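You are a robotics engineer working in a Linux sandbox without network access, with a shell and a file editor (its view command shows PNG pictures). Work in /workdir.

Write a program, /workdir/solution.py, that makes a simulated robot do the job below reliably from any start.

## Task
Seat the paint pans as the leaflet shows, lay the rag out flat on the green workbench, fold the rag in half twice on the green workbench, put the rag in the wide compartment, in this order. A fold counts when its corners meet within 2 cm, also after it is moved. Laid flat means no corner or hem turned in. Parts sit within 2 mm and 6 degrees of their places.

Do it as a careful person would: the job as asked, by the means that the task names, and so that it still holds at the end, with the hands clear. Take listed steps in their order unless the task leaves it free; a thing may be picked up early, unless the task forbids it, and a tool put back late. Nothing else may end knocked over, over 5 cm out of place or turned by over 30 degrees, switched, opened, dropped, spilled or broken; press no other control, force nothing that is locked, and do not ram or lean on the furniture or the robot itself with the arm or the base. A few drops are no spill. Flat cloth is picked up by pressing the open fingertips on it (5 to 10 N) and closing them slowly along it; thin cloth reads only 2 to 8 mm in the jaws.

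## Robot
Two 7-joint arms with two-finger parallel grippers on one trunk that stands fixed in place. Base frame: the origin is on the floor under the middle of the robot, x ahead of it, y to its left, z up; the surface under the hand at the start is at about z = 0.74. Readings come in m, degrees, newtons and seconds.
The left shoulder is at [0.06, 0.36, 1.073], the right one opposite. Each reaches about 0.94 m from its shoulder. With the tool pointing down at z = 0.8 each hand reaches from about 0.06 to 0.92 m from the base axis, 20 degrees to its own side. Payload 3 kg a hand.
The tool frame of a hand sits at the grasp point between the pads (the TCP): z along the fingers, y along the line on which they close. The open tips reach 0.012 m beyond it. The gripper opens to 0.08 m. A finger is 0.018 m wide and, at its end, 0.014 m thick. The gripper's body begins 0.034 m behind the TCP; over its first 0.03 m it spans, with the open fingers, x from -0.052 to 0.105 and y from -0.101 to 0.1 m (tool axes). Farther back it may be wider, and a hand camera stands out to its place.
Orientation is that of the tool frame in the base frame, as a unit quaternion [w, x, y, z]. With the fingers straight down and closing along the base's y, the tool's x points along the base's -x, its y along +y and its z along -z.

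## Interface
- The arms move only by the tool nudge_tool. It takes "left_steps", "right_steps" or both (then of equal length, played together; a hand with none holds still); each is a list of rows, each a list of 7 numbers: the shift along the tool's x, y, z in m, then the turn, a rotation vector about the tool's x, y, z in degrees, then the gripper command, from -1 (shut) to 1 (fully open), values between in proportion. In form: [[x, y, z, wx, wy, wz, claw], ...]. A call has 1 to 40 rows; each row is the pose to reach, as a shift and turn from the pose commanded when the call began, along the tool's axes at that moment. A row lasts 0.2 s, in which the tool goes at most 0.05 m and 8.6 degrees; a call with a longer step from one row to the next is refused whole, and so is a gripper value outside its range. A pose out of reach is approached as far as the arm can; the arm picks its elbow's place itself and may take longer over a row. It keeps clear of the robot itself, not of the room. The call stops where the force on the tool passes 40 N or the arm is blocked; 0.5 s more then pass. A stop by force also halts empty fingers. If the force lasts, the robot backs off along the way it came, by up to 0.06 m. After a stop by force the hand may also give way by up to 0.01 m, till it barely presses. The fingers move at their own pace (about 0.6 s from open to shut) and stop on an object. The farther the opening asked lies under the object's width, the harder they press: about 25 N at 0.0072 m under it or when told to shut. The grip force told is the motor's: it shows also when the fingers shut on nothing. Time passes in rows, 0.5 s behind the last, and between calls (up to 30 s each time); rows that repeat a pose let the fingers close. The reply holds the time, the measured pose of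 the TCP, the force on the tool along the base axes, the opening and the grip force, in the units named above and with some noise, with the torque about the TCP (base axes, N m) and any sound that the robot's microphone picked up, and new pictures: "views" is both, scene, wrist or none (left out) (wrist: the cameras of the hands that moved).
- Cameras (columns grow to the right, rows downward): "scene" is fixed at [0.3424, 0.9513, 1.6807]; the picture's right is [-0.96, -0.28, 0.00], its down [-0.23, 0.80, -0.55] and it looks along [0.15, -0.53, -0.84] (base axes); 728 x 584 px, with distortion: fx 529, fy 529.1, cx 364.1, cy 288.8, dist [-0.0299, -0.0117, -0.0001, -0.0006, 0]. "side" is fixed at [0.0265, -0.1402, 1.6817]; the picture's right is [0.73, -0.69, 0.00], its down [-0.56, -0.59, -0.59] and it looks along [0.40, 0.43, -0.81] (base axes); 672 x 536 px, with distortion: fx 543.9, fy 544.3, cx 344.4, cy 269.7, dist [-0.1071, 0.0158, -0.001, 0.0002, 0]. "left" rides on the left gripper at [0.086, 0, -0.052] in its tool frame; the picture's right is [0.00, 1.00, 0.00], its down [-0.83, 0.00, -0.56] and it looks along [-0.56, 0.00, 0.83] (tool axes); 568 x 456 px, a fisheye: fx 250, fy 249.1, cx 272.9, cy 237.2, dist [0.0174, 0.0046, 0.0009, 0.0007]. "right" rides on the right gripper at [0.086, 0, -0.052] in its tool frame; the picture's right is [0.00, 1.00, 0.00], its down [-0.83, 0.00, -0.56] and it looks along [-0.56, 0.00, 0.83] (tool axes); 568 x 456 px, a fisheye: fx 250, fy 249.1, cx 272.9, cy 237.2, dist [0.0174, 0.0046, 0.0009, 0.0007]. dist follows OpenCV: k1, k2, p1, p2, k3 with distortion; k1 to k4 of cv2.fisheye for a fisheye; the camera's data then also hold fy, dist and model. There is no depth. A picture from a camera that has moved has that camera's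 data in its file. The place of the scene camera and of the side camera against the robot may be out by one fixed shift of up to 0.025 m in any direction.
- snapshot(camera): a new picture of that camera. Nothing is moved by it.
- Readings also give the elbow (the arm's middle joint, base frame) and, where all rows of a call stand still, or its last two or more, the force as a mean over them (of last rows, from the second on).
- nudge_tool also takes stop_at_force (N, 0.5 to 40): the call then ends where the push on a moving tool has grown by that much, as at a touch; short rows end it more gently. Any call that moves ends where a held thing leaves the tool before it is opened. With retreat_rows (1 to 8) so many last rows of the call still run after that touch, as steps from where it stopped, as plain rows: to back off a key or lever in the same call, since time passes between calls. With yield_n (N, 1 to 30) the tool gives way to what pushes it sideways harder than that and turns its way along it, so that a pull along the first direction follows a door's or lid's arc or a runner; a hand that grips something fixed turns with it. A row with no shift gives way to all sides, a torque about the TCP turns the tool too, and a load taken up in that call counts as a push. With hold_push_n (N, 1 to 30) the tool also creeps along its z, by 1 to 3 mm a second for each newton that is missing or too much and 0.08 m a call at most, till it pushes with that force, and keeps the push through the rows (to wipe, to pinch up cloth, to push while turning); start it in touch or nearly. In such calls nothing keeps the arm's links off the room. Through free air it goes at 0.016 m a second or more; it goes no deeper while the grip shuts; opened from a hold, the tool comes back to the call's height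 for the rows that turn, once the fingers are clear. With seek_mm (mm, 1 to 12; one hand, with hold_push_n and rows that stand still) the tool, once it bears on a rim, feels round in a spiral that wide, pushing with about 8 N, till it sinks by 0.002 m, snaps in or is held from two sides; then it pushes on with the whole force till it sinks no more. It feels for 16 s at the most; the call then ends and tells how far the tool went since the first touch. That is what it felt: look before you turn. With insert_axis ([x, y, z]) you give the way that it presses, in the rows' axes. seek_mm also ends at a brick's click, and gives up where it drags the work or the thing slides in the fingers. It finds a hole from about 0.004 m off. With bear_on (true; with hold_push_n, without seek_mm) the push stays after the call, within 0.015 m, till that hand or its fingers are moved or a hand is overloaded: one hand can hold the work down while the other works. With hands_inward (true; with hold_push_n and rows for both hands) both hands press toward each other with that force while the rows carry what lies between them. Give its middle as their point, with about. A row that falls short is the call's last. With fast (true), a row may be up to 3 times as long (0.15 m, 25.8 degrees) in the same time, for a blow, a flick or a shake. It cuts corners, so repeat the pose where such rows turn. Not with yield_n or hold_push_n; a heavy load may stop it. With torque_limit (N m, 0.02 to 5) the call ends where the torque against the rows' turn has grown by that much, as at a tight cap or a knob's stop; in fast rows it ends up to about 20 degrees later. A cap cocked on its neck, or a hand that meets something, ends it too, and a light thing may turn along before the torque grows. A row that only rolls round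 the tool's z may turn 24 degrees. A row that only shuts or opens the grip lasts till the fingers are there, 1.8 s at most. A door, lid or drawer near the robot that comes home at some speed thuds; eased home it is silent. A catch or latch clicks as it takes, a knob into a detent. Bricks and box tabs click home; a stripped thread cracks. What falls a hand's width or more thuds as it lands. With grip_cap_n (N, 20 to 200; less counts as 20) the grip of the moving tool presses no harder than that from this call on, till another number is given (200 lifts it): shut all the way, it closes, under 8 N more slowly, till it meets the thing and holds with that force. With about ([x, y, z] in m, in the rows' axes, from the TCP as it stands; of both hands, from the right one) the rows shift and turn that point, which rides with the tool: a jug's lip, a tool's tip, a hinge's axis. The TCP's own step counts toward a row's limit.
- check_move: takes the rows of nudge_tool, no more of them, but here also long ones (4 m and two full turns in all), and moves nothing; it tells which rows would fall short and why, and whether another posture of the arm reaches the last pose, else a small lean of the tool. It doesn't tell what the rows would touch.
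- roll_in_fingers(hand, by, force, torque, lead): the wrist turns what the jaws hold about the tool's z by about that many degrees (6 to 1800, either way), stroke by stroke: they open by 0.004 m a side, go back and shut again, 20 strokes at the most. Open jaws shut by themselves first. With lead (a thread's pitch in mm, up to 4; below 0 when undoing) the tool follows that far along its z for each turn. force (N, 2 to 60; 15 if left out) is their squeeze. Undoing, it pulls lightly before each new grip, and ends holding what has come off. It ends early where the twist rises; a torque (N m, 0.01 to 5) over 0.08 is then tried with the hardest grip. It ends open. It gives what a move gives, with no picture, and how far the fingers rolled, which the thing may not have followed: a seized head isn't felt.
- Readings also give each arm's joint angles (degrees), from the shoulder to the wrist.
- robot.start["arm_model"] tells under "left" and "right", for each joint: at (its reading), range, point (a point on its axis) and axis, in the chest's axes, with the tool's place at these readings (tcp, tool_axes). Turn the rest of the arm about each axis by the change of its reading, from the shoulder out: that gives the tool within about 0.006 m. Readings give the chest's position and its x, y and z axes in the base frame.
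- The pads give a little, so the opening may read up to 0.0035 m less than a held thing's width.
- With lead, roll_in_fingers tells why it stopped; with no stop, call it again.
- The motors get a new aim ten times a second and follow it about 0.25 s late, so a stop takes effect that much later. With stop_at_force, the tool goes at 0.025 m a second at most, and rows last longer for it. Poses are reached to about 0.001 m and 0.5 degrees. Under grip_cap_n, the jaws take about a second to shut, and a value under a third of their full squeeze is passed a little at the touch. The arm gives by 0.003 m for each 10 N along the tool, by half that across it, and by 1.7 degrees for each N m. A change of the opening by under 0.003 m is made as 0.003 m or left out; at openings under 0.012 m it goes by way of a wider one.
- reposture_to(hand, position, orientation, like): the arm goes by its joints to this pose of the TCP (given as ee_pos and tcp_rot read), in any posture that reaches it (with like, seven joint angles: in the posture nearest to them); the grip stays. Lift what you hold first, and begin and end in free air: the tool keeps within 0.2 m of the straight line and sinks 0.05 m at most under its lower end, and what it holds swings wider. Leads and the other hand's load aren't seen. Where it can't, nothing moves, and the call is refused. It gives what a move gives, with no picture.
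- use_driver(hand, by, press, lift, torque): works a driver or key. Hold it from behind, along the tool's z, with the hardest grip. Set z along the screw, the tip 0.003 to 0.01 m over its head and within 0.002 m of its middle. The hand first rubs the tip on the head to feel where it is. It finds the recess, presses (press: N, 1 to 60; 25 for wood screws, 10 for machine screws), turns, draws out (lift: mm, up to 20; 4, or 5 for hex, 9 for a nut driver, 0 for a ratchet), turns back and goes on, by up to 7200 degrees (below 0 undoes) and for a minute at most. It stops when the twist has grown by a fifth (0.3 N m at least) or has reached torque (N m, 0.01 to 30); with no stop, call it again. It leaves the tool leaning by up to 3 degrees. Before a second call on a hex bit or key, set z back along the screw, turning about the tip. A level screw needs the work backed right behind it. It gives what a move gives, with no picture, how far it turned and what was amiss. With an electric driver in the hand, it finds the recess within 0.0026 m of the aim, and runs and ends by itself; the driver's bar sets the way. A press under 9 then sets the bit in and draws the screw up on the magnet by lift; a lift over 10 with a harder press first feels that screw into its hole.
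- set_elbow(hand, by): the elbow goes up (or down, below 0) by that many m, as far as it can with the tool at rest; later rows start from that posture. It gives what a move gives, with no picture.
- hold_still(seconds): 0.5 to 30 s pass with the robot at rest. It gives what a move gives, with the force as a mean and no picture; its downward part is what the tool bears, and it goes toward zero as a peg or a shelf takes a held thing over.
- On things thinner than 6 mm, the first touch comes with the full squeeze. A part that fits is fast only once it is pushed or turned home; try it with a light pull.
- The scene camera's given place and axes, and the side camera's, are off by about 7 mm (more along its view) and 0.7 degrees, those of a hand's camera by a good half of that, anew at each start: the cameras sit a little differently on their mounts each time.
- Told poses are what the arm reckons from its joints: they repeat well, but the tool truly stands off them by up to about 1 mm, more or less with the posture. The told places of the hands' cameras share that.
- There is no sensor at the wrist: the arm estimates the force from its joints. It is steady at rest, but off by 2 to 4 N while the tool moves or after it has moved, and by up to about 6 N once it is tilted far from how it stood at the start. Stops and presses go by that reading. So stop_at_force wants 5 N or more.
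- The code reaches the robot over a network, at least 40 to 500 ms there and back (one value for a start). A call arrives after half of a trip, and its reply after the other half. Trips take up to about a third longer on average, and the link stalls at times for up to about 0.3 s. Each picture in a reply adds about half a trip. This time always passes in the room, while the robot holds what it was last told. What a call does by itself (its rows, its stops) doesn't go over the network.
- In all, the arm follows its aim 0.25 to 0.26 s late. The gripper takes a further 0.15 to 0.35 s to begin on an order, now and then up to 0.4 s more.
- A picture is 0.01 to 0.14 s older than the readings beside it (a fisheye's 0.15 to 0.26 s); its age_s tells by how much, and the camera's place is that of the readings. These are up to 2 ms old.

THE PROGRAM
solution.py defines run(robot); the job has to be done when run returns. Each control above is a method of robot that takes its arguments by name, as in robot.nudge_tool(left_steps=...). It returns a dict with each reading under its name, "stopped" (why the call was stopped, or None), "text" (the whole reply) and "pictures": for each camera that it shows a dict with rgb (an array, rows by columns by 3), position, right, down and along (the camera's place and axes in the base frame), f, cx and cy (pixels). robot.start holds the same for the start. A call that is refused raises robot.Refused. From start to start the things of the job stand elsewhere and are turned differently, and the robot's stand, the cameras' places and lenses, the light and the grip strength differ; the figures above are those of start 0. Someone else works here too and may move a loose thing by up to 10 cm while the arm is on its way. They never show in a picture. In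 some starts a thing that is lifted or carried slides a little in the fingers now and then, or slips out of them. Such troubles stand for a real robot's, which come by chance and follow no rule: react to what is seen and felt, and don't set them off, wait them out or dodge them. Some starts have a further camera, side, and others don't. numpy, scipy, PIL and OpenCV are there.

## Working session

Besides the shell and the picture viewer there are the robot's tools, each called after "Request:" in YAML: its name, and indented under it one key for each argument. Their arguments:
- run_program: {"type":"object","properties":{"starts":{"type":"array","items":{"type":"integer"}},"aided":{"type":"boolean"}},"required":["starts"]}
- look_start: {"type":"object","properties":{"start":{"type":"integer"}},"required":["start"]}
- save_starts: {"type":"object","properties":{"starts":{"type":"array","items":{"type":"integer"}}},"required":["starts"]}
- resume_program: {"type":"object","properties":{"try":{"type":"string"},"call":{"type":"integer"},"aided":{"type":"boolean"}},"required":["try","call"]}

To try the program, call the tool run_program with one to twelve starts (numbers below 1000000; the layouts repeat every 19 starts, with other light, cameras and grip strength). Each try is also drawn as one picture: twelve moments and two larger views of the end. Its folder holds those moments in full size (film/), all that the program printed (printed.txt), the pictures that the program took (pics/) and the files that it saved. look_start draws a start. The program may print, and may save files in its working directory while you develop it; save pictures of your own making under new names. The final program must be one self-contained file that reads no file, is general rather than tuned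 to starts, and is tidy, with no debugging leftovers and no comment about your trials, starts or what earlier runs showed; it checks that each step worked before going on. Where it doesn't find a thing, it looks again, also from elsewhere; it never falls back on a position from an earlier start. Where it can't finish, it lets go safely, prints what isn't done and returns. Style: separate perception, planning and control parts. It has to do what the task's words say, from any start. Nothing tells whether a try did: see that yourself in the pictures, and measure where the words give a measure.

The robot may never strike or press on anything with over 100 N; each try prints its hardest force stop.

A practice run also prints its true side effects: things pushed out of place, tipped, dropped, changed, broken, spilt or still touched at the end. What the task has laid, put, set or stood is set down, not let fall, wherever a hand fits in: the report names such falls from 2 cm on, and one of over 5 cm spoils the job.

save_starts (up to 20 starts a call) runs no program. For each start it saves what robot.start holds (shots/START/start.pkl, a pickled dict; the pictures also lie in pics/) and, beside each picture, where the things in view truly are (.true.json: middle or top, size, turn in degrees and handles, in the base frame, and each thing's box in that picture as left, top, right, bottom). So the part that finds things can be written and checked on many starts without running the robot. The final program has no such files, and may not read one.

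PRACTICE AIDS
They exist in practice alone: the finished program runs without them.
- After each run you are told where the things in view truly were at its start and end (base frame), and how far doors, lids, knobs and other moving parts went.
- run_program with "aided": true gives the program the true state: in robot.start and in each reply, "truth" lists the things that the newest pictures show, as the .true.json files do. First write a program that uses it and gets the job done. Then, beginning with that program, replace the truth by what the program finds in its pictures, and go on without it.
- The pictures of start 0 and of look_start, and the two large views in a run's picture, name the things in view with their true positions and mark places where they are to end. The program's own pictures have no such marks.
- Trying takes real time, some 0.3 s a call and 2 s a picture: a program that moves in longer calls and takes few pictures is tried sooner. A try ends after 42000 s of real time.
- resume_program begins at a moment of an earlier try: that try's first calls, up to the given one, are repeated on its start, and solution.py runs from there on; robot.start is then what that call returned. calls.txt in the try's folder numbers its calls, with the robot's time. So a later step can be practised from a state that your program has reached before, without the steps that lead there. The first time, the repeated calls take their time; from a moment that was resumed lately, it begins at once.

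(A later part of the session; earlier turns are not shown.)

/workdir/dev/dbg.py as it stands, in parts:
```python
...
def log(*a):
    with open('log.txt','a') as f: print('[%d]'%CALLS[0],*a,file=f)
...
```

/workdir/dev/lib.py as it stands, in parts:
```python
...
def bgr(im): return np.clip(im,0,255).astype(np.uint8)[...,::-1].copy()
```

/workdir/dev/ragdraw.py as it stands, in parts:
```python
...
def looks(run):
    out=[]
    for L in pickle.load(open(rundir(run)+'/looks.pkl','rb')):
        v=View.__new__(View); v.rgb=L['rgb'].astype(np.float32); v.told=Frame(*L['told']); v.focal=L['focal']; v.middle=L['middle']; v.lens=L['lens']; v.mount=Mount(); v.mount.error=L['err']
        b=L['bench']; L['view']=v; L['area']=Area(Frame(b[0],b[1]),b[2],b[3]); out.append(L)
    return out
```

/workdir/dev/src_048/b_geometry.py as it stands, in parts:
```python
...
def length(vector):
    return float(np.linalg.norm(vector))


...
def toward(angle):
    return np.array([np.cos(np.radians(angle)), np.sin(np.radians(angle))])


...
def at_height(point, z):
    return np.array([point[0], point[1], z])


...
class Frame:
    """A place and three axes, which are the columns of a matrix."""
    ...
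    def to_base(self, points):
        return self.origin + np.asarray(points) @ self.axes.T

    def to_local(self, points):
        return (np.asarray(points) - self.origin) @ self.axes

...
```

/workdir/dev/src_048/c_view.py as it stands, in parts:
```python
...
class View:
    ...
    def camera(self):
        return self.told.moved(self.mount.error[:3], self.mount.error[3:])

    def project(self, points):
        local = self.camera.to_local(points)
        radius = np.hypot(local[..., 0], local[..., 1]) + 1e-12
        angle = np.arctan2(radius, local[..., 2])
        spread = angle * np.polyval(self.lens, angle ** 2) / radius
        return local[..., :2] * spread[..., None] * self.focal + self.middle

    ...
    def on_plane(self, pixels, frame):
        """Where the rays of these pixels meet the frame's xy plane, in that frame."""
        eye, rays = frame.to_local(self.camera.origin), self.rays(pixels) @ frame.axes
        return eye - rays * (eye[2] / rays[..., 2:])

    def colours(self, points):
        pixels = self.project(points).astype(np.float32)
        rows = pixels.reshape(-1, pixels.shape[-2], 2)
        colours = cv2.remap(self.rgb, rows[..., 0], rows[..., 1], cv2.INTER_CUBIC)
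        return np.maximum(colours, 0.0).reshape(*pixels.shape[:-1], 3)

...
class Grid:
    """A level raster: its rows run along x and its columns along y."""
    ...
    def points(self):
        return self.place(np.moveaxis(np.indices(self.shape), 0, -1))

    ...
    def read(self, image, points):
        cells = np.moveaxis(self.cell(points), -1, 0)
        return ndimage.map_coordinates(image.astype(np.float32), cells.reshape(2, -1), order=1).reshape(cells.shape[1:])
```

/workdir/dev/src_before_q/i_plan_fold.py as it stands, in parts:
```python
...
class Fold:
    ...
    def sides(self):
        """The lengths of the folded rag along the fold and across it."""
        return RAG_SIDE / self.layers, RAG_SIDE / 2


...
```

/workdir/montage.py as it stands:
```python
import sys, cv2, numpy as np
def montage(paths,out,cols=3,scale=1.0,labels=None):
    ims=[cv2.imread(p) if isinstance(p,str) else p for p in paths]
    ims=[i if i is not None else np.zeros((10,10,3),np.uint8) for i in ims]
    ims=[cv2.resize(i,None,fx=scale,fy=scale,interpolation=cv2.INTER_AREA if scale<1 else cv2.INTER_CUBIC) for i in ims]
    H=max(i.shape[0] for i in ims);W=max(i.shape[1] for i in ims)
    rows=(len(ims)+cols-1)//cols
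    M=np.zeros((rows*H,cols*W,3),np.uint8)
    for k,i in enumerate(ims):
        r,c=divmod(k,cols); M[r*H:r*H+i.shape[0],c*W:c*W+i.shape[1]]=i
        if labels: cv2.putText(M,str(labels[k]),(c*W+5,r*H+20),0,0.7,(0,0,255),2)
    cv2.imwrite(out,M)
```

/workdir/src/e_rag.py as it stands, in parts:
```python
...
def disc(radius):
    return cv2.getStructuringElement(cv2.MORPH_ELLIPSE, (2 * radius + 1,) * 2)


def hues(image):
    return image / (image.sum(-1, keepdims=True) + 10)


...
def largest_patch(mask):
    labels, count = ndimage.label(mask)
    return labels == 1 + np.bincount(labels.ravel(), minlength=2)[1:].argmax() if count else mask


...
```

```bash
cd /workdir && cat src/o_rag_work.py src/z_job.py; cat dev/full.py dev/hooks_rag.py dev/dbg.py dev/t3.py
```

```text
# ======================================================================================
# Control: laying out, folding and stowing the rag
# ======================================================================================

class RagWork(RagHands):
    """Opens the rag out on the bench, folds it twice and lays it in the wide compartment."""

    MOST_STEPS, MOST_MENDS = 70, 6
    # Where the bench's right-hand edge is used, counted from its front.
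    CORNER_SITE, STRIP_SITE, PAD_SITE = 0.25, 0.19, 0.125

    # Opening the rag out.

    def lay_flat(self):
        """Works on the rag till it lies flat. Gives it, and the way in which it was last drawn out."""
        progress, mends, tamped = Progress(), 0, False
        for _ in range(self.MOST_STEPS):
            cloth = self.look()
            if tamped and is_flat(cloth):
                return cloth, progress.drawn
            turned_in = turned_corners(cloth, CORNER_SLACK if tamped else CORNER_SLACK + 0.002)
            if turned_in and mends < self.MOST_MENDS:
                self.turn_out(cloth, turned_in)
                mends, tamped = mends + 1, False
            elif is_open(cloth) and is_whole(cloth) and not (turned_in or tamped):
                self.tamp(cloth.quad(), cloth.middle)
                tamped = True
            else:
                self.lay_anew(cloth, progress)
                mends, tamped = 0, False
        raise Unfinished("the rag does not lie flat")

    def lay_anew(self, cloth, progress):
        """Takes the rag up and draws it out over the bench."""
        pinch = plan_opening(cloth, progress, self.arms.shoulders, self.obstacles, self.touch_height())
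        if pinch is None:
            raise Unfinished("the rag lies out of reach")
        if self.pinch(pinch.poses):
            progress.note_lay(cloth, pinch, self.lay_by_both(pinch) if len(pinch.poses) == 2 else self.lay_by_one(pinch))
        else:
            progress.missed += [pose.position for hand, pose in pinch.poses.items() if hand not in self.holding()]
            self.let_go()

    def turn_out(self, cloth, turned_in):
        """Turns the rag toward having a turned-in corner jut over the edge, and if it does, draws it through under a finger."""
        arms, edge = self.arms, self.bench.edge(self.CORNER_SITE)
        corner, gap = min(turned_in, key=lambda item: item[0] @ edge.axes[:2, 1])
        jut = float(np.clip(2 * gap, 0.036, 0.06))
        slide, juts = plan_corner_slide(cloth.middle, corner, jut, edge, self.touch_height())
        self.slide(slide)
        self.spot = slide.goal
        if not juts:
            return
        guard, draw = plan_corner_draw(jut, edge, self.touch_height())
        if self.press({"right": guard, **draw.poses}):
            arms.slide("right", arms.pose("right").position + UP * 0.004)
            arms.grip(["left"], None, rows=4, hold_push_n=12)
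            arms.go("left", *draw.path(arms.pose("left")), rest=1, hold_push_n=12)
        self.rise(SIDES, 0.07)

    def lay_by_one(self, pinch):
        """Draws the rag out along the bench with the one hand that holds it. Gives the way it was drawn."""
        arms = self.arms
        for hand in self.holding():
            self.rise(pinch.poses, max(0.0, self.bench.z + self.SAFE_HEIGHT - arms.pose(hand).position[2]))
            self.part_hands()
            self.make_room(hand)
            path, forward = plan_lone_lay(hand, pinch, arms.shoulders[hand], replace(self.bench.frame, origin=self.home))
            raised = arms.pose(hand).blend(path[0], 0.3).at(path[0].position[2])
            if self.carry({hand: [raised, path[0]]}, step=0.03, rest=5) and self.carry({hand: path[1:]}, step=0.018):
                self.spread([hand], forward)
                self.spot = self.home
                return forward
        self.let_go()
        return np.zeros(2)

    def lay_by_both(self, pinch):
        """Hangs the rag from both hands and draws it out, free edge first. Gives the way it was drawn."""
        stations = HEM_LAY if pinch.is_hem else LONG_LAY
        taken = Hold.of({hand: self.arms.pose(hand) for hand in pinch.poses})
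        way = 1 if pinch.outward @ toward(taken.angle) > 0 else -1
        hanging = replace(taken, middle=self.home + UP * stations[0][1], angle=self.board.yaw)
        lifted = taken.at(self.bench.z + 0.27)
        if not (self.rise(pinch.poses, 0.05) and self.carry(paths_of([lifted] + lifted.swung_to(hanging)), step=0.03)):
            return self.lay_by_one(pinch)
        half = self.tauten(hanging, RAG_SIDE / 2 - SETBACK if pinch.is_hem else 0.16)
        holds = replace(hanging, half=half, splay=0.0 if half > 0.07 else taken.splay).laying(stations, way, self.bench.z)
        if len(self.holding()) < 2 or not self.carry(paths_of(holds[:1]), step=0.025, rest=5):
            return self.lay_by_one(pinch)
        if not self.carry(paths_of(holds[1:]), step=0.015):
            self.arms.follow(paths_of(holds[-1:]), step=0.015)
        self.spread(pinch.poses, way * toward(hanging.angle))
        self.spot = self.home
        return way * toward(hanging.angle)

    def tauten(self, hold, most):
        """Draws the hands apart till the cloth between them is straight. Gives half of their distance."""
        if hold.half > most - 0.008:
            return hold.half
        if self.arms.follow(paths_of([replace(hold, half=most - 0.003)]), step=0.005, stop_at_force=6):
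            return most - 0.003
        return length(self.arms.pose("left").position - self.arms.pose("right").position) / 2 - 0.003

    # Folding.

    def fold_once(self, cloth, drawn):
        """Halves the flat rag. Gives the strip, and 1 if its fold lies toward the back of the bench or -1 if toward the front."""
        taken, way = plan_first_fold(cloth, drawn, self.touch_height())
        forward = way * toward(self.board.yaw)
        self.spot = self.home + at_height(0.04 * forward, 0.0)
        holds = replace(taken, middle=self.spot, angle=self.board.yaw).laying(FOLD_LAY, way, self.bench.z)
        lifted = taken.at(holds[0].middle[2])
        if not (self.pinch(taken.poses(0.05)) and self.carry(paths_of([lifted]), step=0.015)
                and self.carry(paths_of(lifted.swung_to(holds[0])), step=0.02, rest=5) and self.carry(paths_of(holds[1:]), step=0.015)):
            raise Setback("the rag is not folded")
        self.release(SIDES, forward)
        strip = self.look(2)
        if not has_shape(strip, RAG_SIDE, HALF_SIDE, 0.012):
            raise Setback("the first fold is not true")
        return strip, way

    def fold_again(self, strip, way):
        """Turns the right-hand end of the strip over onto the other. Gives the pad, and the heading of its four corners."""
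        arms, edge = self.arms, self.bench.edge(self.STRIP_SITE)
        span = np.sort(side_lengths(strip.quad()))[2:].mean()
        for _ in range(5):
            line = strip_line(strip, way, edge)
            slide = plan_strip_slide(line, way, edge, self.touch_height(2))
            if slide is not None:
                self.slide(slide)
                self.spot = edge.to_base([STRIP_OFFSET * way, HALF_SIDE, 0.0])
            else:
                grasp = EdgeGrasp("right", on_edge(line, edge))
                self.travel({"left": self.over(line.origin, 0.33)})
                if self.take(grasp, 2):
                    break
            strip = self.look(2)
        else:
            raise Setback("the rag is not folded a second time")
        band = grasp.frame.moved([0.0, HALF_SIDE, 0.0])
        far_end = HALF_SIDE + Cloth(arms.look("left"), self.bench, 2).reach(band)
        self.travel({"left": self.aside("left", 0.5)})
        if not self.carry({"right": grasp.arc(far_end, span)}, step=0.012, rest=2):
            raise Setback("the rag is not folded a second time")
        self.release(["right"], grasp.frame.axes[:2, 1])
        self.spot = band.to_base([STRIP_OFFSET * way, far_end - 1.5 * HALF_SIDE, 0.0])
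        corner_heading, pad = grasp.frame.yaw + 90 + 45 * way, self.look(4, 0.3)
        self.tamp([max(pad.quad(), key=lambda corner: corner @ toward(corner_heading))], pad.middle, 4)
        pad = self.look(4, 0.3)
        if not has_shape(pad, HALF_SIDE, HALF_SIDE, 0.012):
            raise Setback("the second fold is not true")
        return pad, corner_heading

    # Stowing.

    def take_corners(self, pad, corner_heading):
        """Takes the pad into the left hand by its four corners, which holds them together."""
        edge = self.bench.edge(self.PAD_SITE)
        self.travel({"right": self.aside("right", 0.75)})
        for _ in range(5):
            diagonal = pad_diagonal(pad, corner_heading)
            slide = plan_pad_slide(diagonal, edge, self.arms.shoulders["left"], self.touch_height(6))
            if slide is not None:
                self.slide(slide)
                self.spot, corner_heading = slide.goal, edge.yaw - 90
            elif self.take(plan_corner_grasp(on_edge(diagonal, edge), self.arms.shoulders["left"]), 4):
                return
            pad = self.look(4, 0.3)
        raise Setback("the folded rag could not be taken up")

    def stow(self, tray):
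        """Lays the held pad into the wide compartment."""
        taken, path = self.arms.pose("left"), plan_stow(tray)
        hanging = Pose(taken.position + self.bench.frame.axes @ [0.0, 0.1, 0.27], taken.yaw)
        lift = [taken.shifted(UP * 0.03), taken.blend(hanging, 0.5).shifted([0.0, -0.02, 0.02]), hanging]
        if (self.carry({"left": lift}, step=0.018, rest=3) and self.carry({"left": path[:1]}, step=0.03, rest=6)
                and self.carry({"left": path[1:]}, step=0.012, rest=1)):
            self.release(["left"], unit(path[-1].lean))
        floor = compartment(tray)
        pad = Cloth(self.view_from(self.over(floor.frame.origin, 0.3)), floor, 4, paleness)
        if pad.outline is None or not has_shape(pad, HALF_SIDE, HALF_SIDE, 0.02):
            raise Setback("the rag does not lie folded in the compartment")

    def fetch(self, tray, hue):
        """Takes the rag back onto the bench if it lies in the box."""
        for _ in range(4):
            view = self.view_from(self.over(tray.to_base([0.03, 0.12, 0.0])))
            spot = max(fetching_spots(tray), key=lambda spot: cover(view, spot, hue))
            if cover(view, spot, hue) < 0.4:
                return
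            pose = Pose(at_height(spot, spot[2] - self.bench.z + self.touch_height(4)), tray.yaw, opening=0.06)
            if self.pinch({"left": pose}):
                self.lay_by_one(Pinch({"left": pose}, tray.axes[:2, 1], 0.0))
            else:
                self.let_go()


# ======================================================================================
# The job
# ======================================================================================

def put_rag_away(rag, pans):
    """Lays the rag flat, folds it twice and stows it; begins again where one of these goes wrong."""
    rag.locate_bench()
    carried = None
    for _ in range(6):
        try:
            if carried:
                rag.fetch(pans.sight_tray(), carried.hue)
                carried = None
            strip, way = rag.fold_once(*rag.lay_flat())
            pad, corner_heading = rag.fold_again(strip, way)
            tray = pans.sight_tray()
            rag.take_corners(pad, corner_heading)
            carried = pad
            rag.stow(tray)
            return
        except Setback as setback:
            reason = str(setback)
            rag.let_go()
    raise Unfinished(reason)


def run(robot):
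    arms = Arms(robot)
    pans, rag = PanWork(arms, "left"), None
    try:
        arms.go("right", Pose(arms.shoulders["right"] + [0.39, 0.16, -0.05], 0.0))
        pans.run()
        rag = RagWork(arms, pans.board)
        put_rag_away(rag, pans)
        print("The pans are seated, and the rag lies folded in the wide compartment.")
    except (Unfinished, robot.Refused) as trouble:
        (rag or pans).let_go()
        print(f"Not done: {trouble}." + ("" if rag else " The rag has not been laid out, folded or stowed."))
def _close(s,target,yaw,tag):
    for pitch,dist in ((-15,.125),(26,.15)):
        class C: pass
        c=C(); c.view=s.view_from(viewpoint(target,yaw,pitch,dist)); c.area=s.bench; c.layers=0; _save(c,tag)
_stow=RagWork.stow
def _stow2(s,tray):
    try: _stow(s,tray)
    except Setback:
        if _rt()[0] is None or _rt()[0][:,1].min()<tray.origin[1]+.09: raise
    _close(s,compartment(tray).frame.to_base([-.062,.062,.006]),-45.,'close')
RagWork.stow=_stow2
RagWork.MOST_STEPS=26
_fo=RagWork.fold_once; _N=[0]
_lf=RagWork.lay_flat
def _lf2(s):
    _N[0]+=1
    if _N[0]>2: raise Unfinished('dev cap')
    return _lf(s)
RagWork.lay_flat=_lf2
traced(PanWork,'run',lambda s,r: log('== PANS t %.0f'%s.arms.reading['clock']))
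_run=run
def run(robot):
    _run(_Spy(robot)); log('== DONE',_cs())
def _sp(p): return f"{np.round(p.position*1e3).astype(int)} y{p.yaw:.0f}"
def _mm(a): return np.round(np.asarray(a)*1e3).astype(int)
_LOOKS=[]
def _rt():
    t=TRUTH.get('rag'); return (None,None,None) if not t else (np.array(t['own_corners']),t['lies_open'],t['top_z'])
def _cs():
    c=_rt()[0]
    if c is None: return ''
    d=sorted(length(c[i]-c[j]) for i in range(4) for j in range(i)); w=d[1] if d[-1]>.15 else d[-1]
    return 'gap %.0f x %s y %s z %s top %.0f'%(w*1e3,_mm(c[:,0]),_mm(c[:,1]),_mm(c[:,2]-.74),(_rt()[2]-.74)*1e3)
_ci=Cloth.__init__
def _cinit(s,view,area,layers=1,tone=warmth):
    _ci(s,view,area,layers,tone); s.view=view; s.layers=layers
    if tone is paleness: _lk(None,s,tag='== stowed')
Cloth.__init__=_cinit
def _save(c,tag):
    v=c.view; _LOOKS.append(dict(rgb=v.rgb.astype(np.uint8),told=(v.told.origin,v.told.axes),focal=v.focal,middle=v.middle,lens=v.lens,err=v.mount.error,
      bench=(c.area.frame.origin,c.area.frame.axes,c.area.low,c.area.high),truth=_rt(),call=CALLS[0],tag=tag,pinch=[],layers=c.layers))
    _pickle.dump(_LOOKS,open('looks.pkl','wb'))
def _lk(s,c,*a,tag='look'):
    _save(c,tag); t=_rt()
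    if c.outline is None: return log(tag,len(_LOOKS)-1,'NONE',_cs())
    q=c.quad()
    log(tag,len(_LOOKS)-1,'L%d size %.2f'%(c.layers,c.size/.315**2),_mm(np.linalg.norm(q-np.roll(q,1,0),axis=1)),'cut' if c.cut_off else '',
        _cs() if c.layers>1 else 'open %s %s ears %s'%(t[1],t[2],('FLAT' if is_flat(c) else 'WHOLE' if is_whole(c) else 'OPEN')+' %s z %s'%(_mm(c.gaps(q)),None if t[0] is None else _mm(t[0][:,2]-.74)) if is_open(c) else ''),'t %.0f'%s.arms.reading['clock'] if s else '')
traced(RagWork,'look',_lk)
def _pb(s,poses,*a):
    c=_rt()[0]; s._d=''
    if _LOOKS: _LOOKS[-1]['pinch']=[p.position for p in poses.values()]; _pickle.dump(_LOOKS,open('looks.pkl','wb'))
    if c is not None:
        for p in poses.values():
            d=np.linalg.norm(c[:,:2]-p.position[:2],axis=1); s._d+=' c%d@%.0f'%(d.argmin(),d.min()*1e3)
traced(RagWork,'pinch',lambda s,r,poses,*a: log('  pinch',r,*[f"{h[0]} {_sp(p)} w{s.arms.width(h)*1e3:.1f}" for h,p in poses.items()],s._d),_pb)
traced(RagWork,'tamp',None,lambda s,*a: log('  tamp'))
traced(RagWork,'fetch',None,lambda s,*a: log('== FETCH'))
traced(RagWork,'lay_by_one',None,lambda s,p: log('  LAY BY ONE',s.holding()))
traced(RagWork,'slide',None,lambda s,d: log('  slide',_mm(d.pivot[:2]),_mm(d.goal[:2]),'%.0f'%d.turn))
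traced(RagWork,'take',lambda s,r,g,n: log('  take',r,g.hand,_mm(g.frame.origin[:2]),'yaw %.1f lean %.0f'%(g.frame.yaw,g.lean),'w %.1f'%(s.arms.width(g.hand)*1e3)))
traced(RagWork,'carry',lambda s,r,p: r or any(s.arms.openings[h] for h in p) or log('  LOST',[round(s.arms.width(h)*1e3,1) for h in p]))
traced(RagWork,'approach',lambda s,r,g: r or log('APPROACH FAILED',[(h,_sp(p),_sp(s.arms.pose(h))) for h,p in g.items()]))
traced(RagWork,'travel',lambda s,r,g,*a: r or log('TRAVEL FAILED',[(h,_sp(p),_sp(s.arms.pose(h))) for h,p in g.items()]))
traced(RagWork,'locate_bench',lambda s,r: log('bench',_mm(s.bench.place(*s.bench.low))))
traced(RagWork,'fold_once',None,lambda s,c,d: log('== flat',np.round(d,1)))
traced(EdgeGrasp,'arc',None,lambda s,f,L: log('  arc far %.0f span %.0f'%((s.frame.origin[1]+f)*1e3,L*1e3),_cs()))
traced(Arms,'unwind',lambda s,r,h,p: log('UNWIND',h,s.reading[h+'_joint angles']))
_si=Setback.__init__
Setback.__init__=lambda s,m: (log('== SETBACK',m),_si(s,m))[1]
def _setup(robot):
    robot=_Spy(robot); arms=Arms(robot); w=PanWork(arms,'left')
    arms.go('right',Pose(np.array([.45,-.2,1.02]),0.)); w.locate_tray()
    return arms,w,RagWork(arms,w.board)
def _resume(robot,tray=(.547,.4305,.7605),err=None):
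    robot=_Spy(robot); arms=Arms(robot)
    for h,m in (('left',-70),('right',70)): arms.yaws[h]=m; arms.yaws[h]=arms.pose(h).yaw
    board=Frame.level(tray,0); r=RagWork(arms,board)
    if err is not None: arms.mounts['left'].error=np.array(err)
    r.bench=Area(board.moved([0,BOARD[0][1],BENCH_LEVEL]),np.array([-.262,-.493]),np.array([.548,0])); r.spot=r.home=r.bench.place(max(.585-tray[0],-.022),-.283)
    return arms,r
_po=plan_opening
def plan_opening(*a):
    p=_po(*a)
    if p: log('  plan','hem' if p.is_hem else 'stretch' if len(p.poses)==2 else 'lone' if p.score<.5 else 'inner','%.2f'%p.score,'out',np.round(p.outward,1))
    return p


# ---------------- dev only ----------------
import time as _time, pickle as _pickle
np.set_printoptions(suppress=True,precision=2,linewidth=170)
_T0=_time.time(); NAMES='purple pink red orange yellow black brown green teal blue'.split()
TRUTH={}; CALLS=[0]
class _Spy:
    def __init__(s,r): s._r=r; s.start=r.start; s.Refused=r.Refused; s._t(r.start)
    def _t(s,rep):
        for t in rep.get('truth') or []: TRUTH[t['name']]=t
    def __getattr__(s,n):
        def f(**kw):
            rep=getattr(s._r,n)(**kw); CALLS[0]+=1; s._t(rep)
            st=rep.get('stopped') or ''
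            if st and 'changed by as much' not in st: log('   stopped:',st[8:90])
            if 'passed its limit' in st: log('   FORCE',n,{k:v for k,v in kw.items() if 'steps' not in k},[(h,rep[h+'_ee_pos'],rep[h+'_ft_force'],rep[h+'_joint angles']) for h in SIDES])
            for ln in rep['text'].split('\n'):
                if 'short' in ln and not rep.get('stopped'): log('   SHORT',ln[:260])
                if 'sound' in ln or 'heard' in ln: log('   SOUND',ln[:100])
            s.rep=rep
            return rep
        return f
def log(*a):
    with open('log.txt','a') as f: print('[%d]'%CALLS[0],*a,file=f)
def traced(cls,name,after=None,before=None):
    f=getattr(cls,name)
    def g(self,*a,**k):
        if before: before(self,*a)
        r=f(self,*a,**k)
        if after: after(self,r,*a)
        return r
    setattr(cls,name,g)
def run(robot):
    arms,w,r=_setup(robot)
    try: put_rag_away(r,w); log('== DONE',_cs(),'t %.0f'%arms.reading['clock'])
    except Unfinished as e: log('== UNFINISHED',e); r.let_go()
```

```bash
cd /workdir && cat dev/lib.py dev/tips_test.py closeups.py; grep -h "== DONE" runs/058*/log.txt; ls runs | tail -15; grep -n "def viewpoint" -A14 src/g_plan_paint.py
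```

```text
import glob,json,sys,types,cv2,numpy as np
src=''.join(open(f).read() for f in sorted(glob.glob('/workdir/src/*.py')))
exec(compile(src,'SRC','exec'),globals())
np.set_printoptions(suppress=True,precision=2,linewidth=160)
sys.path.insert(0,'/workdir')
from montage import montage
def loadpic(path):
    j=json.load(open(path[:-4]+'.json')); j['rgb']=cv2.imread(path)[...,::-1].copy(); return j
def rundir(k):
    k=str(k).split(':'); return sorted(glob.glob(f'/workdir/runs/{int(k[0]):03d}_start{k[1] if len(k)>1 else "*"}'))[0]
def runviews(d,cam='left',mount=None):
    mount=mount or Mount(); out=[]
    for f in sorted(glob.glob(f'{rundir(d)}/pics/*_{cam}.png')):
        if '/000_' in f: continue
        v=View(loadpic(f),mount); v.name=f.split('/')[-1][:-4]; out.append(v)
    return out
def truth(s):
    T={}
    for f in glob.glob(f'/workdir/shots/{s%19}/pics/*.true.json'):
        for t in json.load(open(f))['things']: T[t['name']]=t
    return T
NAMES='purple pink red orange yellow black brown green teal blue'.split()
def bgr(im): return np.clip(im,0,255).astype(np.uint8)[...,::-1].copy()
exec(open('/workdir/dev/lib.py').read()); exec(open('/workdir/dev/ragdraw.py').read())
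ims=[]
for s in (38,41,43,45,46,47,50,51,52,54,55,56):
    Ls=[L for L in looks(f'58:{s}') if L['tag']=='close'][-2:]; T=Ls[0]['truth'][0]; inward=toward(-45)
    corner=at_height(T[(T[:,:2]@inward).argmin()]+[.002,.001,0],.757); ts=[Tips(L['view'],corner,inward) for L in Ls]
    gap=max(length(T[i]-T[j]) for i in range(4) for j in range(i)); print(s,'true %.0f est %.0f'%(gap*1e3,tip_gap(ts[1],ts[0],inward)*1e3),'slant %.2f %.2f'%(ts[0].slant,ts[1].slant))
    for t,L in zip(ts,Ls):
        g,im,cloth,marks,edges,top=t.dbg; out=bgr(im); out[edges&cloth&~marks]=(255,0,0); out[top]=out[top]*.6+np.array([0,100,0]); out[~cloth]//=3
        P=lambda q: tuple(int(x) for x in g.cell(q)[::-1])
        for p in T: cv2.circle(out,P(L['view'].on_plane(L['view'].project(p),Frame.level([0,0,g.z],0))),2,(255,0,255),-1)
        for p in (t.top,*t.lower): cv2.circle(out,P(p),5,(0,255,255),1)
        cv2.putText(out,str(s),(4,14),0,.5,(255,255,255),1); ims.append(out)
montage(ims,'v/a.png',6,.78)
# closeups.py cols scale which RUN:START ... : crops of close-up pictures round the true corners
exec(open('/workdir/dev/lib.py').read()); exec(open('/workdir/dev/ragdraw.py').read())
ims=[]
for r in sys.argv[4:]:
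    Ls=[L for L in looks(r) if L['tag']=='close'][-2:]
    for k in map(int,sys.argv[3]):
        L=Ls[k]; v=L['view']; T=L['truth'][0]; c=v.project(T.mean(0)).astype(int); h=75
        im=cv2.resize(bgr(v.rgb)[max(0,c[1]-h):c[1]+h,max(0,c[0]-h):c[0]+h],None,fx=3,fy=3,interpolation=cv2.INTER_CUBIC)
        for t in T: cv2.circle(im,tuple(((v.project(t)-[max(0,c[0]-h),max(0,c[1]-h)]+.5)*3).astype(int)),2,(255,0,255),-1)
        gap=max(length(T[i]-T[j]) for i in range(4) for j in range(i)); cv2.putText(im,'%s gap %.0f'%(r,gap*1e3),(4,22),0,.8,(255,255,255),2); ims.append(im)
montage(ims,'v/a.png',int(sys.argv[1]),float(sys.argv[2]))
[416] == DONE gap 19 x [498 495 497 498] y [718 717 713 705] z [16 17 22 30] top 31
[421] == DONE gap 15 x [456 455 453 455] y [699 711 709 709] z [25 16 17 19] top 31
[500] == DONE gap 13 x [503 496 505 502] y [809 808 816 818] z [26 19 18 16] top 31
[336] == DONE gap 12 x [495 494 494 500] y [715 717 707 708] z [16 19 20 23] top 30
[391] == DONE gap 22 x [448 442 446 444] y [672 666 669 651] z [16 17 21 22] top 31
[519] == DONE gap 42 x [480 454 461 464] y [780 764 771 744] z [19 16 22 33] top 37
[363] == DONE gap 9 x [450 450 453 448] y [812 813 812 809] z [20 16 24 21] top 32
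[362] == DONE gap 14 x [441 440 437 438] y [763 751 761 762] z [22 25 16 17] top 32
[464] == DONE gap 7 x [444 446 446 446] y [810 814 811 811] z [17 17 23 16] top 32
[334] == DONE gap 11 x [496 494 498 499] y [814 812 804 810] z [17 16 22 19] top 30
[573] == DONE gap 13 x [557 554 558 557] y [757 754 754 760] z [26 25 36 24] top 39
[380] == DONE gap 20 x [446 460 452 449] y [764 768 767 765] z [16 29 21 18] top 35
055_start32
056_start32
057_start32
058_start38
058_start41
058_start43
058_start45
058_start46
058_start47
058_start50
058_start51
058_start52
058_start54
058_start55
058_start56
55:def viewpoint(target, yaw, pitch, distance, opening=MAX_OPENING):
56-    """The pose whose camera looks at the target from this far. More pitch looks more steeply down."""
57-    pose = Pose(np.zeros(3), yaw, pitch * toward(yaw), opening)
58-    return pose.shifted(target - pose.frame.to_base(CAMERA_PLACE + distance * CAMERA_AXIS))
59-
60-
61-@dataclass(frozen=True)
62-class PanGrasp:
63-    """A way to take a pan. A direct one holds it so that it can go straight into its well."""
64-    pose: Pose
65-    width: float
66-    direct: bool
67-    room: float
68-    score: float
69-
```

```bash
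cd /workdir && python closeups.py 4 0.8 01 58:38 58:41 58:46 58:47 58:50 58:56
```

```text
(no output)
```

View /workdir/v/a.png

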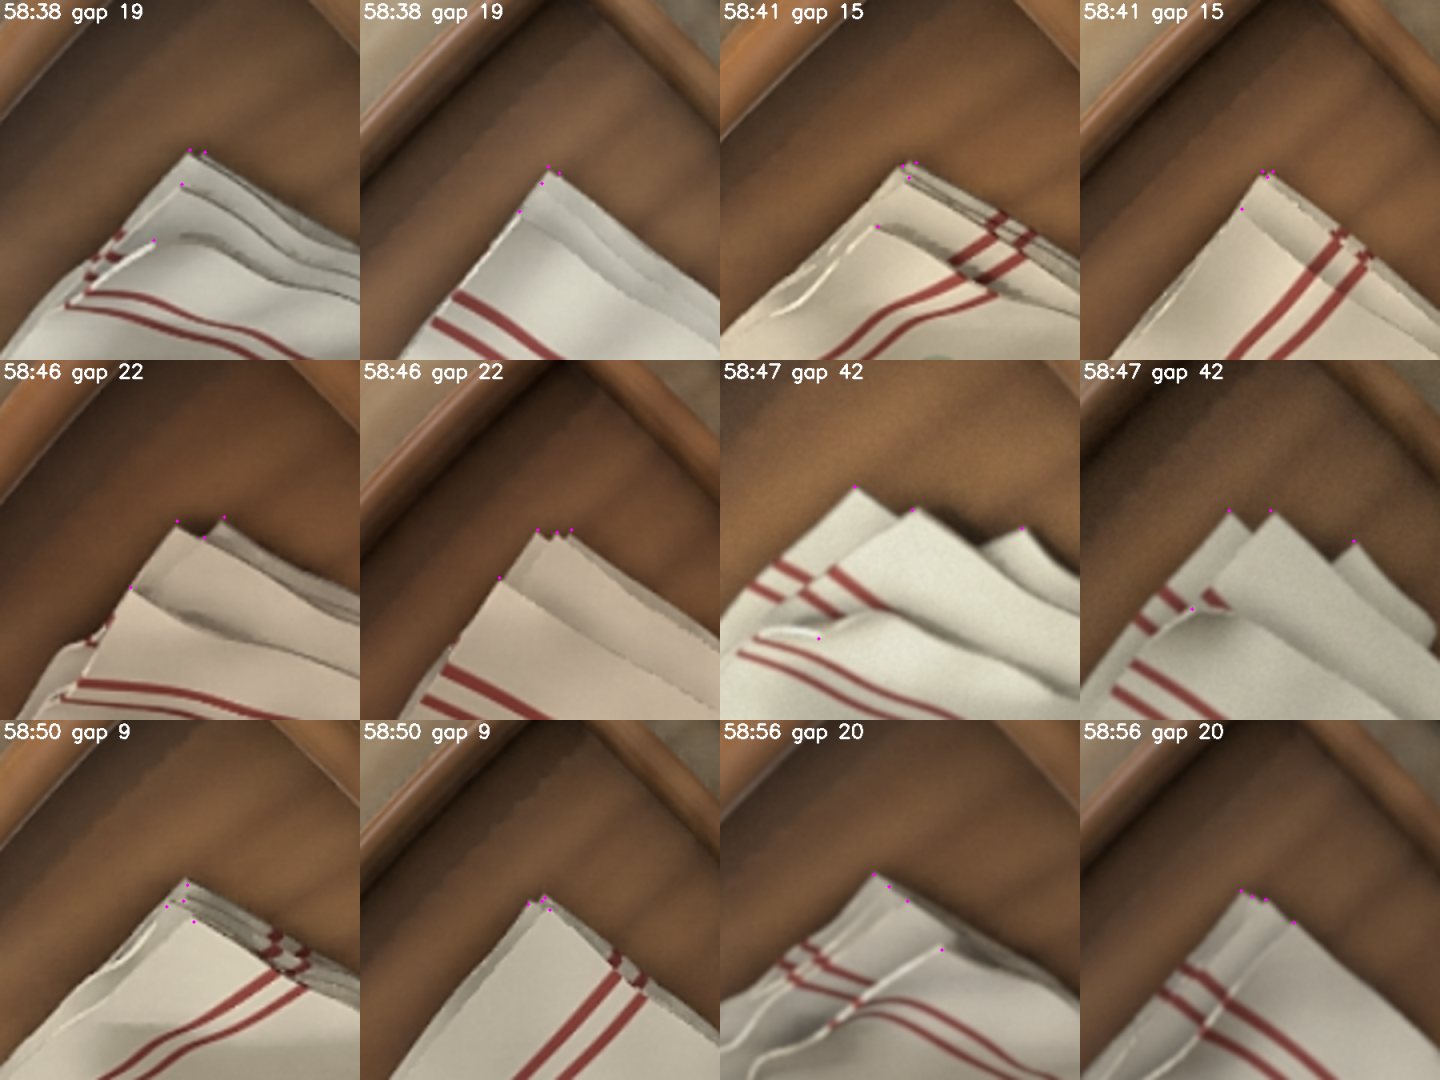

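```bash
cd /workdir && cat > src/f_tips.py <<'EOF'


class Tips:
    """A corner of the folded rag where tips meet, as one close picture shows it on the ground.

    The corner's frame has its x and y along the two sides.
    """

    STEP, HEM_CELLS = 0.0005, 40

    def __init__(self, view, corner):
        spots = Grid([0.025, 0.025], 0.05, 0.0, self.STEP).points()
        image = view.colours(corner.to_base(spots))
        smooth = cv2.GaussianBlur(image, (0, 0), 1.2)
        inner = (spots[..., :2] > 0.045).all(-1)
        plain = np.linalg.norm(hues(smooth) - np.median(hues(smooth)[inner], axis=0), axis=-1) < 0.03
        cloth = (plain & (smooth[..., 0] > 0.55 * np.median(smooth[inner, 0]))).astype(np.uint8)
        cloth = cv2.morphologyEx(cv2.morphologyEx(cloth, cv2.MORPH_OPEN, disc(2)), cv2.MORPH_CLOSE, disc(8))
        cloth = ndimage.binary_fill_holes(np.pad(largest_patch(cloth > 0), ((0, 1), (0, 1)), constant_values=True))[:-1, :-1]
        marks = cv2.dilate(cv2.morphologyEx((cloth & ~plain).astype(np.uint8), cv2.MORPH_OPEN, disc(1)), disc(5)) > 0
        level = np.log(image.sum(-1) + 20)
        score = np.minimum(self._hems(level, marks), self._hems(level.T, marks.T).T)
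        score = cv2.GaussianBlur(score, (0, 0), 1.0)
        tips = spots[(score == ndimage.maximum_filter(score, 7)) & (score > SCORE_T) & (cv2.dilate(cloth.astype(np.uint8), disc(4)) > 0), :2]
        self.lower = np.array([spots[cloth][(spots[cloth, :2] @ toward(angle)).argmin(), :2] for angle in (45, 23, 67)])
        tips = np.concatenate([tips, self.lower[:1]])
        self.top = tips[tips.sum(1).argmax()]
        eye = corner.to_local(view.camera.origin)
        self.slant = (self.top - eye[:2]) / eye[2]
        self.dbg = (spots, image, cloth, marks, score, tips)

    @classmethod
    def _hems(cls, level, marks):
        """For each cell, how fully a thin edge sets out from it about along its row."""
        best = np.zeros_like(level)
        for slope in np.linspace(-0.6, 0.6, 13):
            shear = np.float32([[1, 0, 0], [slope, 1, -slope * len(level) / 2]])
            sheared, marked = (cv2.warpAffine(image, shear, level.shape, borderMode=cv2.BORDER_REPLICATE) for image in (level, np.float32(marks)))
            step = abs(np.subtract(*(ndimage.gaussian_filter(sheared, (spread, 4), order=(1, 0)) for spread in (1.2, 3.5))))
            edge = ndimage.maximum_filter1d((step > EDGE_T) & (step == ndimage.maximum_filter1d(step, 5, axis=0)), 3, axis=0)
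            run = ndimage.uniform_filter1d(np.where(marked > 0.5, 0.4, edge).astype(np.float32), cls.HEM_CELLS, axis=1, origin=-cls.HEM_CELLS // 2)
            best = np.maximum(best, cv2.warpAffine(run, shear, level.shape, flags=cv2.WARP_INVERSE_MAP | cv2.INTER_LINEAR))
        return best


EDGE_T = 0.003
SCORE_T = 0.6


def tip_gap(steep, slanted):
    """How far the tips lie apart, from a steep and a slanted look at them."""
    parallax = slanted.slant - steep.slant
    rise = max(0.0, ((slanted.top - slanted.lower[0]) - (steep.top - steep.lower[0])) @ parallax / (parallax @ parallax))
    tips = np.array([at_height(steep.top - rise * steep.slant, rise), *(at_height(tip, 0.0) for tip in steep.lower)])
    return float(np.linalg.norm(tips[:, None] - tips, axis=-1).max())
EOF
cat > dev/tips_test.py <<'EOF'
exec(open('/workdir/dev/lib.py').read()); exec(open('/workdir/dev/ragdraw.py').read())
import os
EDGE_T=float(os.environ.get('E',EDGE_T)); SCORE_T=float(os.environ.get('S',SCORE_T))
ims=[]
for s in (38,41,43,45,46,47,50,51,52,54,55,56):
    Ls=[L for L in looks(f'58:{s}') if L['tag']=='close'][-2:]; T=Ls[0]['truth'][0]; inward=toward(-45)
    corner=Frame.level(at_height(T[(T[:,:2]@inward).argmin()]+[.002,.001,0],.757),-90); ts=[Tips(L['view'],corner) for L in Ls]
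    gap=max(length(T[i]-T[j]) for i in range(4) for j in range(i)); print(s,'true %.0f est %.0f'%(gap*1e3,tip_gap(ts[1],ts[0])*1e3),'slant',ts[0].slant,ts[1].slant)
    for t,L in zip(ts,Ls):
        spots,im,cloth,marks,score,tips=t.dbg; out=bgr(im); out[~cloth]//=2; out[marks]=out[marks]*.8
        out=cv2.resize(out[20:150,20:150],None,fx=2,fy=2,interpolation=cv2.INTER_CUBIC)
        P=lambda q: tuple(int(x) for x in (((np.asarray(q)[:2]-spots[0,0,:2])/t.STEP-20+.5)*2)[::-1])
        for p in T: cv2.circle(out,P(L['view'].on_plane(L['view'].project(p),corner)),2,(255,0,255),-1)
        for p in tips: cv2.circle(out,P(p),3,(255,100,0),1)
        for p in t.lower: cv2.circle(out,P(p),5,(0,255,255),1)
        cv2.circle(out,P(t.top),7,(0,200,0),2)
        cv2.putText(out,str(s),(4,14),0,.5,(255,255,255),1); ims.append(out)
montage(ims,'v/a.png',6,.9)
EOF
python dev/tips_test.py
```

```text
38 true 19 est 35 slant [0.71 1.08] [ 0.19 -0.02]
41 true 15 est 90 slant [1.54 1.49] [0.45 0.47]
43 true 13 est 51 slant [1.42 1.32] [-0.02  0.14]
45 true 12 est 31 slant [0.58 1.25] [0.08 0.03]
46 true 22 est 24 slant [0.87 0.56] [ 0.13 -0.05]
47 true 42 est 87 slant [1.22 0.64] [0.48 0.37]
50 true 9 est 28 slant [0.64 1.11] [0.07 0.02]
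51 true 14 est 98 slant [1.44 1.23] [0.51 0.33]
52 true 7 est 87 slant [0.81 0.56] [0.48 0.34]
54 true 11 est 35 slant [0.55 1.17] [ 0.12 -0.02]
55 true 13 est 16 slant [0.9  0.97] [0.13 0.07]
56 true 20 est 77 slant [1.6  0.74] [0.52 0.14]
```

View /workdir/v/a.png

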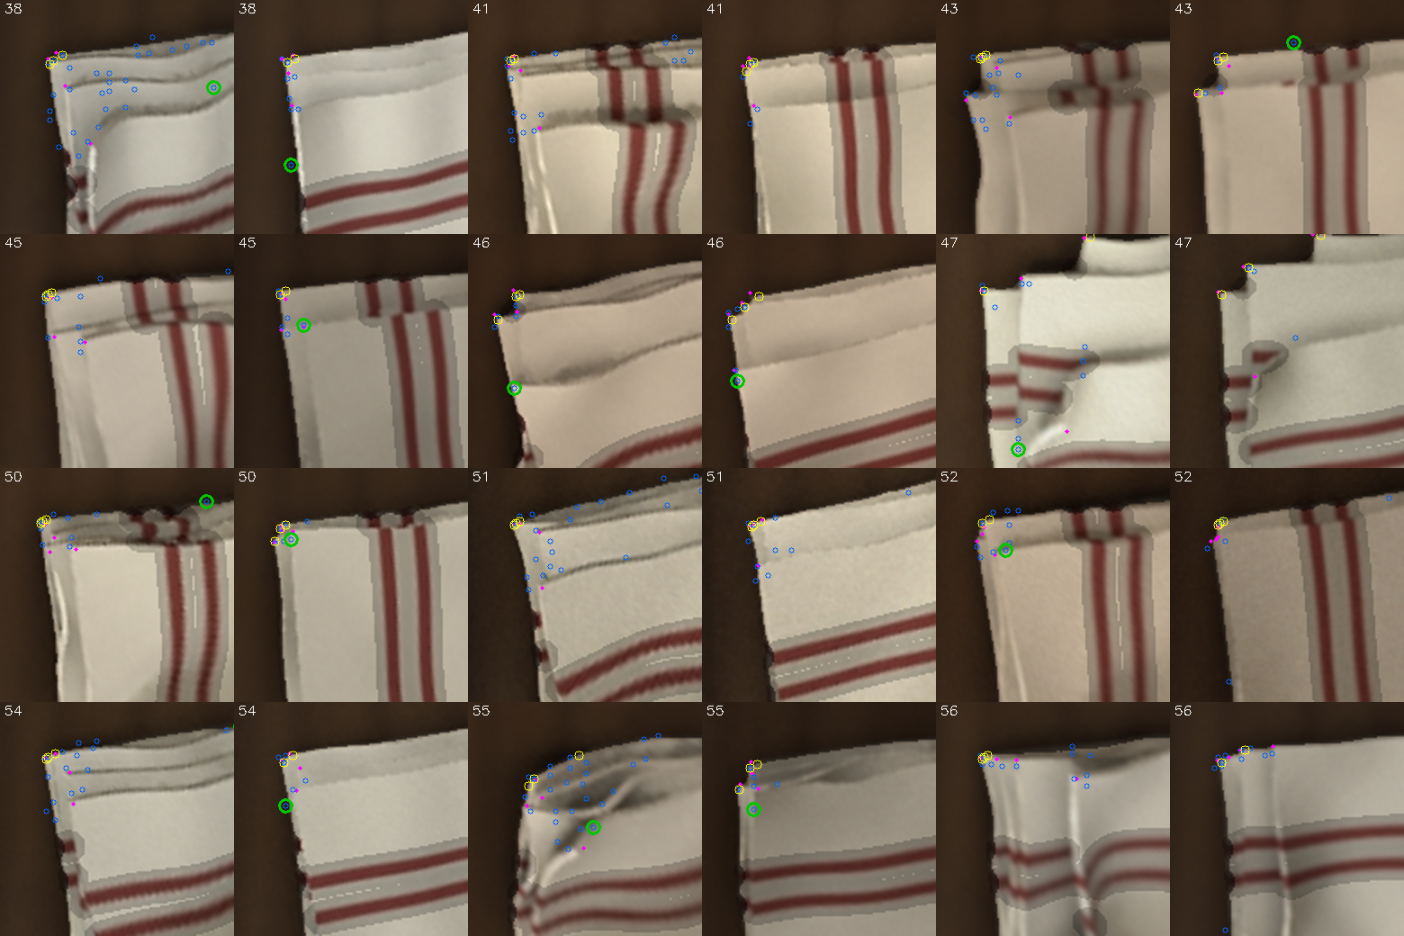

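```bash
cd /workdir && grep -h "take .* right" runs/058*/log.txt runs/048*/log.txt | awk '{print $3,$NF}' | tr '\n' ' '; echo; grep -h "take .* left" runs/058*/log.txt | awk '{print $3,$NF}' | tr '\n' ' '; cat /tmp/seq2.py 2>/dev/null | head -5; cat dev/seq2.py; python dev/seq2.py 58 | cut -c1-260
```

```text
True 2.8 True 2.5 True 2.8 True 2.8 True 2.8 True 3.3 True 2.9 True 2.7 True 2.8 True 2.8 True 2.9 True 2.7 True 4.8 True 2.8 True 2.8 True 2.7 True 2.8 True 2.9 True 2.6 True 2.7 True 2.7 True 2.7 True 2.9 True 2.6 True 2.6 True 3.5 True 2.6 True 2.9 
True 5.0 True 6.3 True 6.8 True 6.4 True 4.4 True 7.9 True 7.3 True 4.9 True 7.7 True 6.5 True 7.0 True 7.0 exec(open('/workdir/dev/lib.py').read()); exec(open('/workdir/dev/ragdraw.py').read())
import re
run=int(sys.argv[1])
for d in sorted(glob.glob(f'/workdir/runs/{run:03d}_start*')):
    out=[]
exec(open('/workdir/dev/lib.py').read()); exec(open('/workdir/dev/ragdraw.py').read())
import re
run=int(sys.argv[1])
for d in sorted(glob.glob(f'/workdir/runs/{run:03d}_start*')):
    out=[]
    for l in open(d+'/log.txt'):
        m=re.match(r'\[(\d+)\]\s+(.*)',l); t=m[2] if m else ''
        if t.startswith('look') and ' L1 ' in t: out.append(' '+re.search(r'size (\S+)',t)[1].replace('0.','.'))
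        elif t.startswith('plan'): out.append({'hem':'h','stretch':'s','lone':'l','inner':'i'}[t.split()[1]])
        elif t.startswith('pinch False'): out.append('x')
        elif t.startswith('pinch True'): out.append(''.join(str(min(9,round(float(w)/2.2))) for w in re.findall(r' w(\S+)',t)))
        elif t.startswith('APPROACH'): out.append('A')
        elif t.startswith('LAY BY'): out.append('L')
        elif t.startswith('LOST'): out.append('!')
        elif t.startswith('slide'): out.append('~')
        elif t.startswith('tamp'): out.append('t')
        elif t.startswith('== flat'): out.append(' FLAT')
        elif t.startswith('== SETBACK'): out.append(' SETBACK('+t[11:26]+')')
        elif t.startswith('== DONE'): out.append(' DONE '+t.split()[3])
        elif t.startswith('== UNF'): out.append(' UNFINISHED')
    print(d.split('start')[-1]+':',''.join(out))
38:  .20h11 .48h21 .98~ 1.00t 1.00 FLATx SETBACK(the rag is not ) .98t .98 FLAT12~t~~ DONE 19
41:  .20s12 .62h31 .97h11 .93h11 .95hx .99t .99 FLAT11~t~ DONE 15
43:  .24s11!L! .35h33 .62h11 .99t .99 FLAT11~t~ DONE 13
45:  .21s21 .36h13 .77h11 .95h11 .99t .99 FLAT11~t~ DONE 12
46:  .21s14 .51h12 .82h11 .95h31 1.00~ .99~ 1.01t 1.00 FLAT11~t~ DONE 22
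47:  .22s31 .48h12 .98t .98~ .94h12 .99t .99 FLAT12 SETBACK(the first fold ) .49h23 1.00t 1.00 FLAT12~t~ SETBACK(the rag does no) DONE 42
50:  .19h23 .50h13 .95h21 .96h22 .99t .99 FLAT11~t~ DONE 9
51:  .20s22 .50h11 .97~ .98t .98 FLAT11~t~~ DONE 14
52:  .25s44 .48h22 .62h12 .97~ .99t .99 FLAT11~t SETBACK(the second fold) .31h23 .41h31 .96h12 1.00t 1.00 FLAT12~t~ DONE 7
54:  .19s11 .41h12 .80h11 .98t .98 FLAT11~t~ DONE 11
55: ! .22s21 .29hx .30hx .30s12 .47h31 .81h12 .82h13 .85h13 .84s14 .56h13 .74h21 .98t .99 FLAT11~t~ DONE 13
56:  .26s34 .44h31 .65h11 .97h11 .97~ 1.00t 1.01 FLAT11~t~ DONE 20
```

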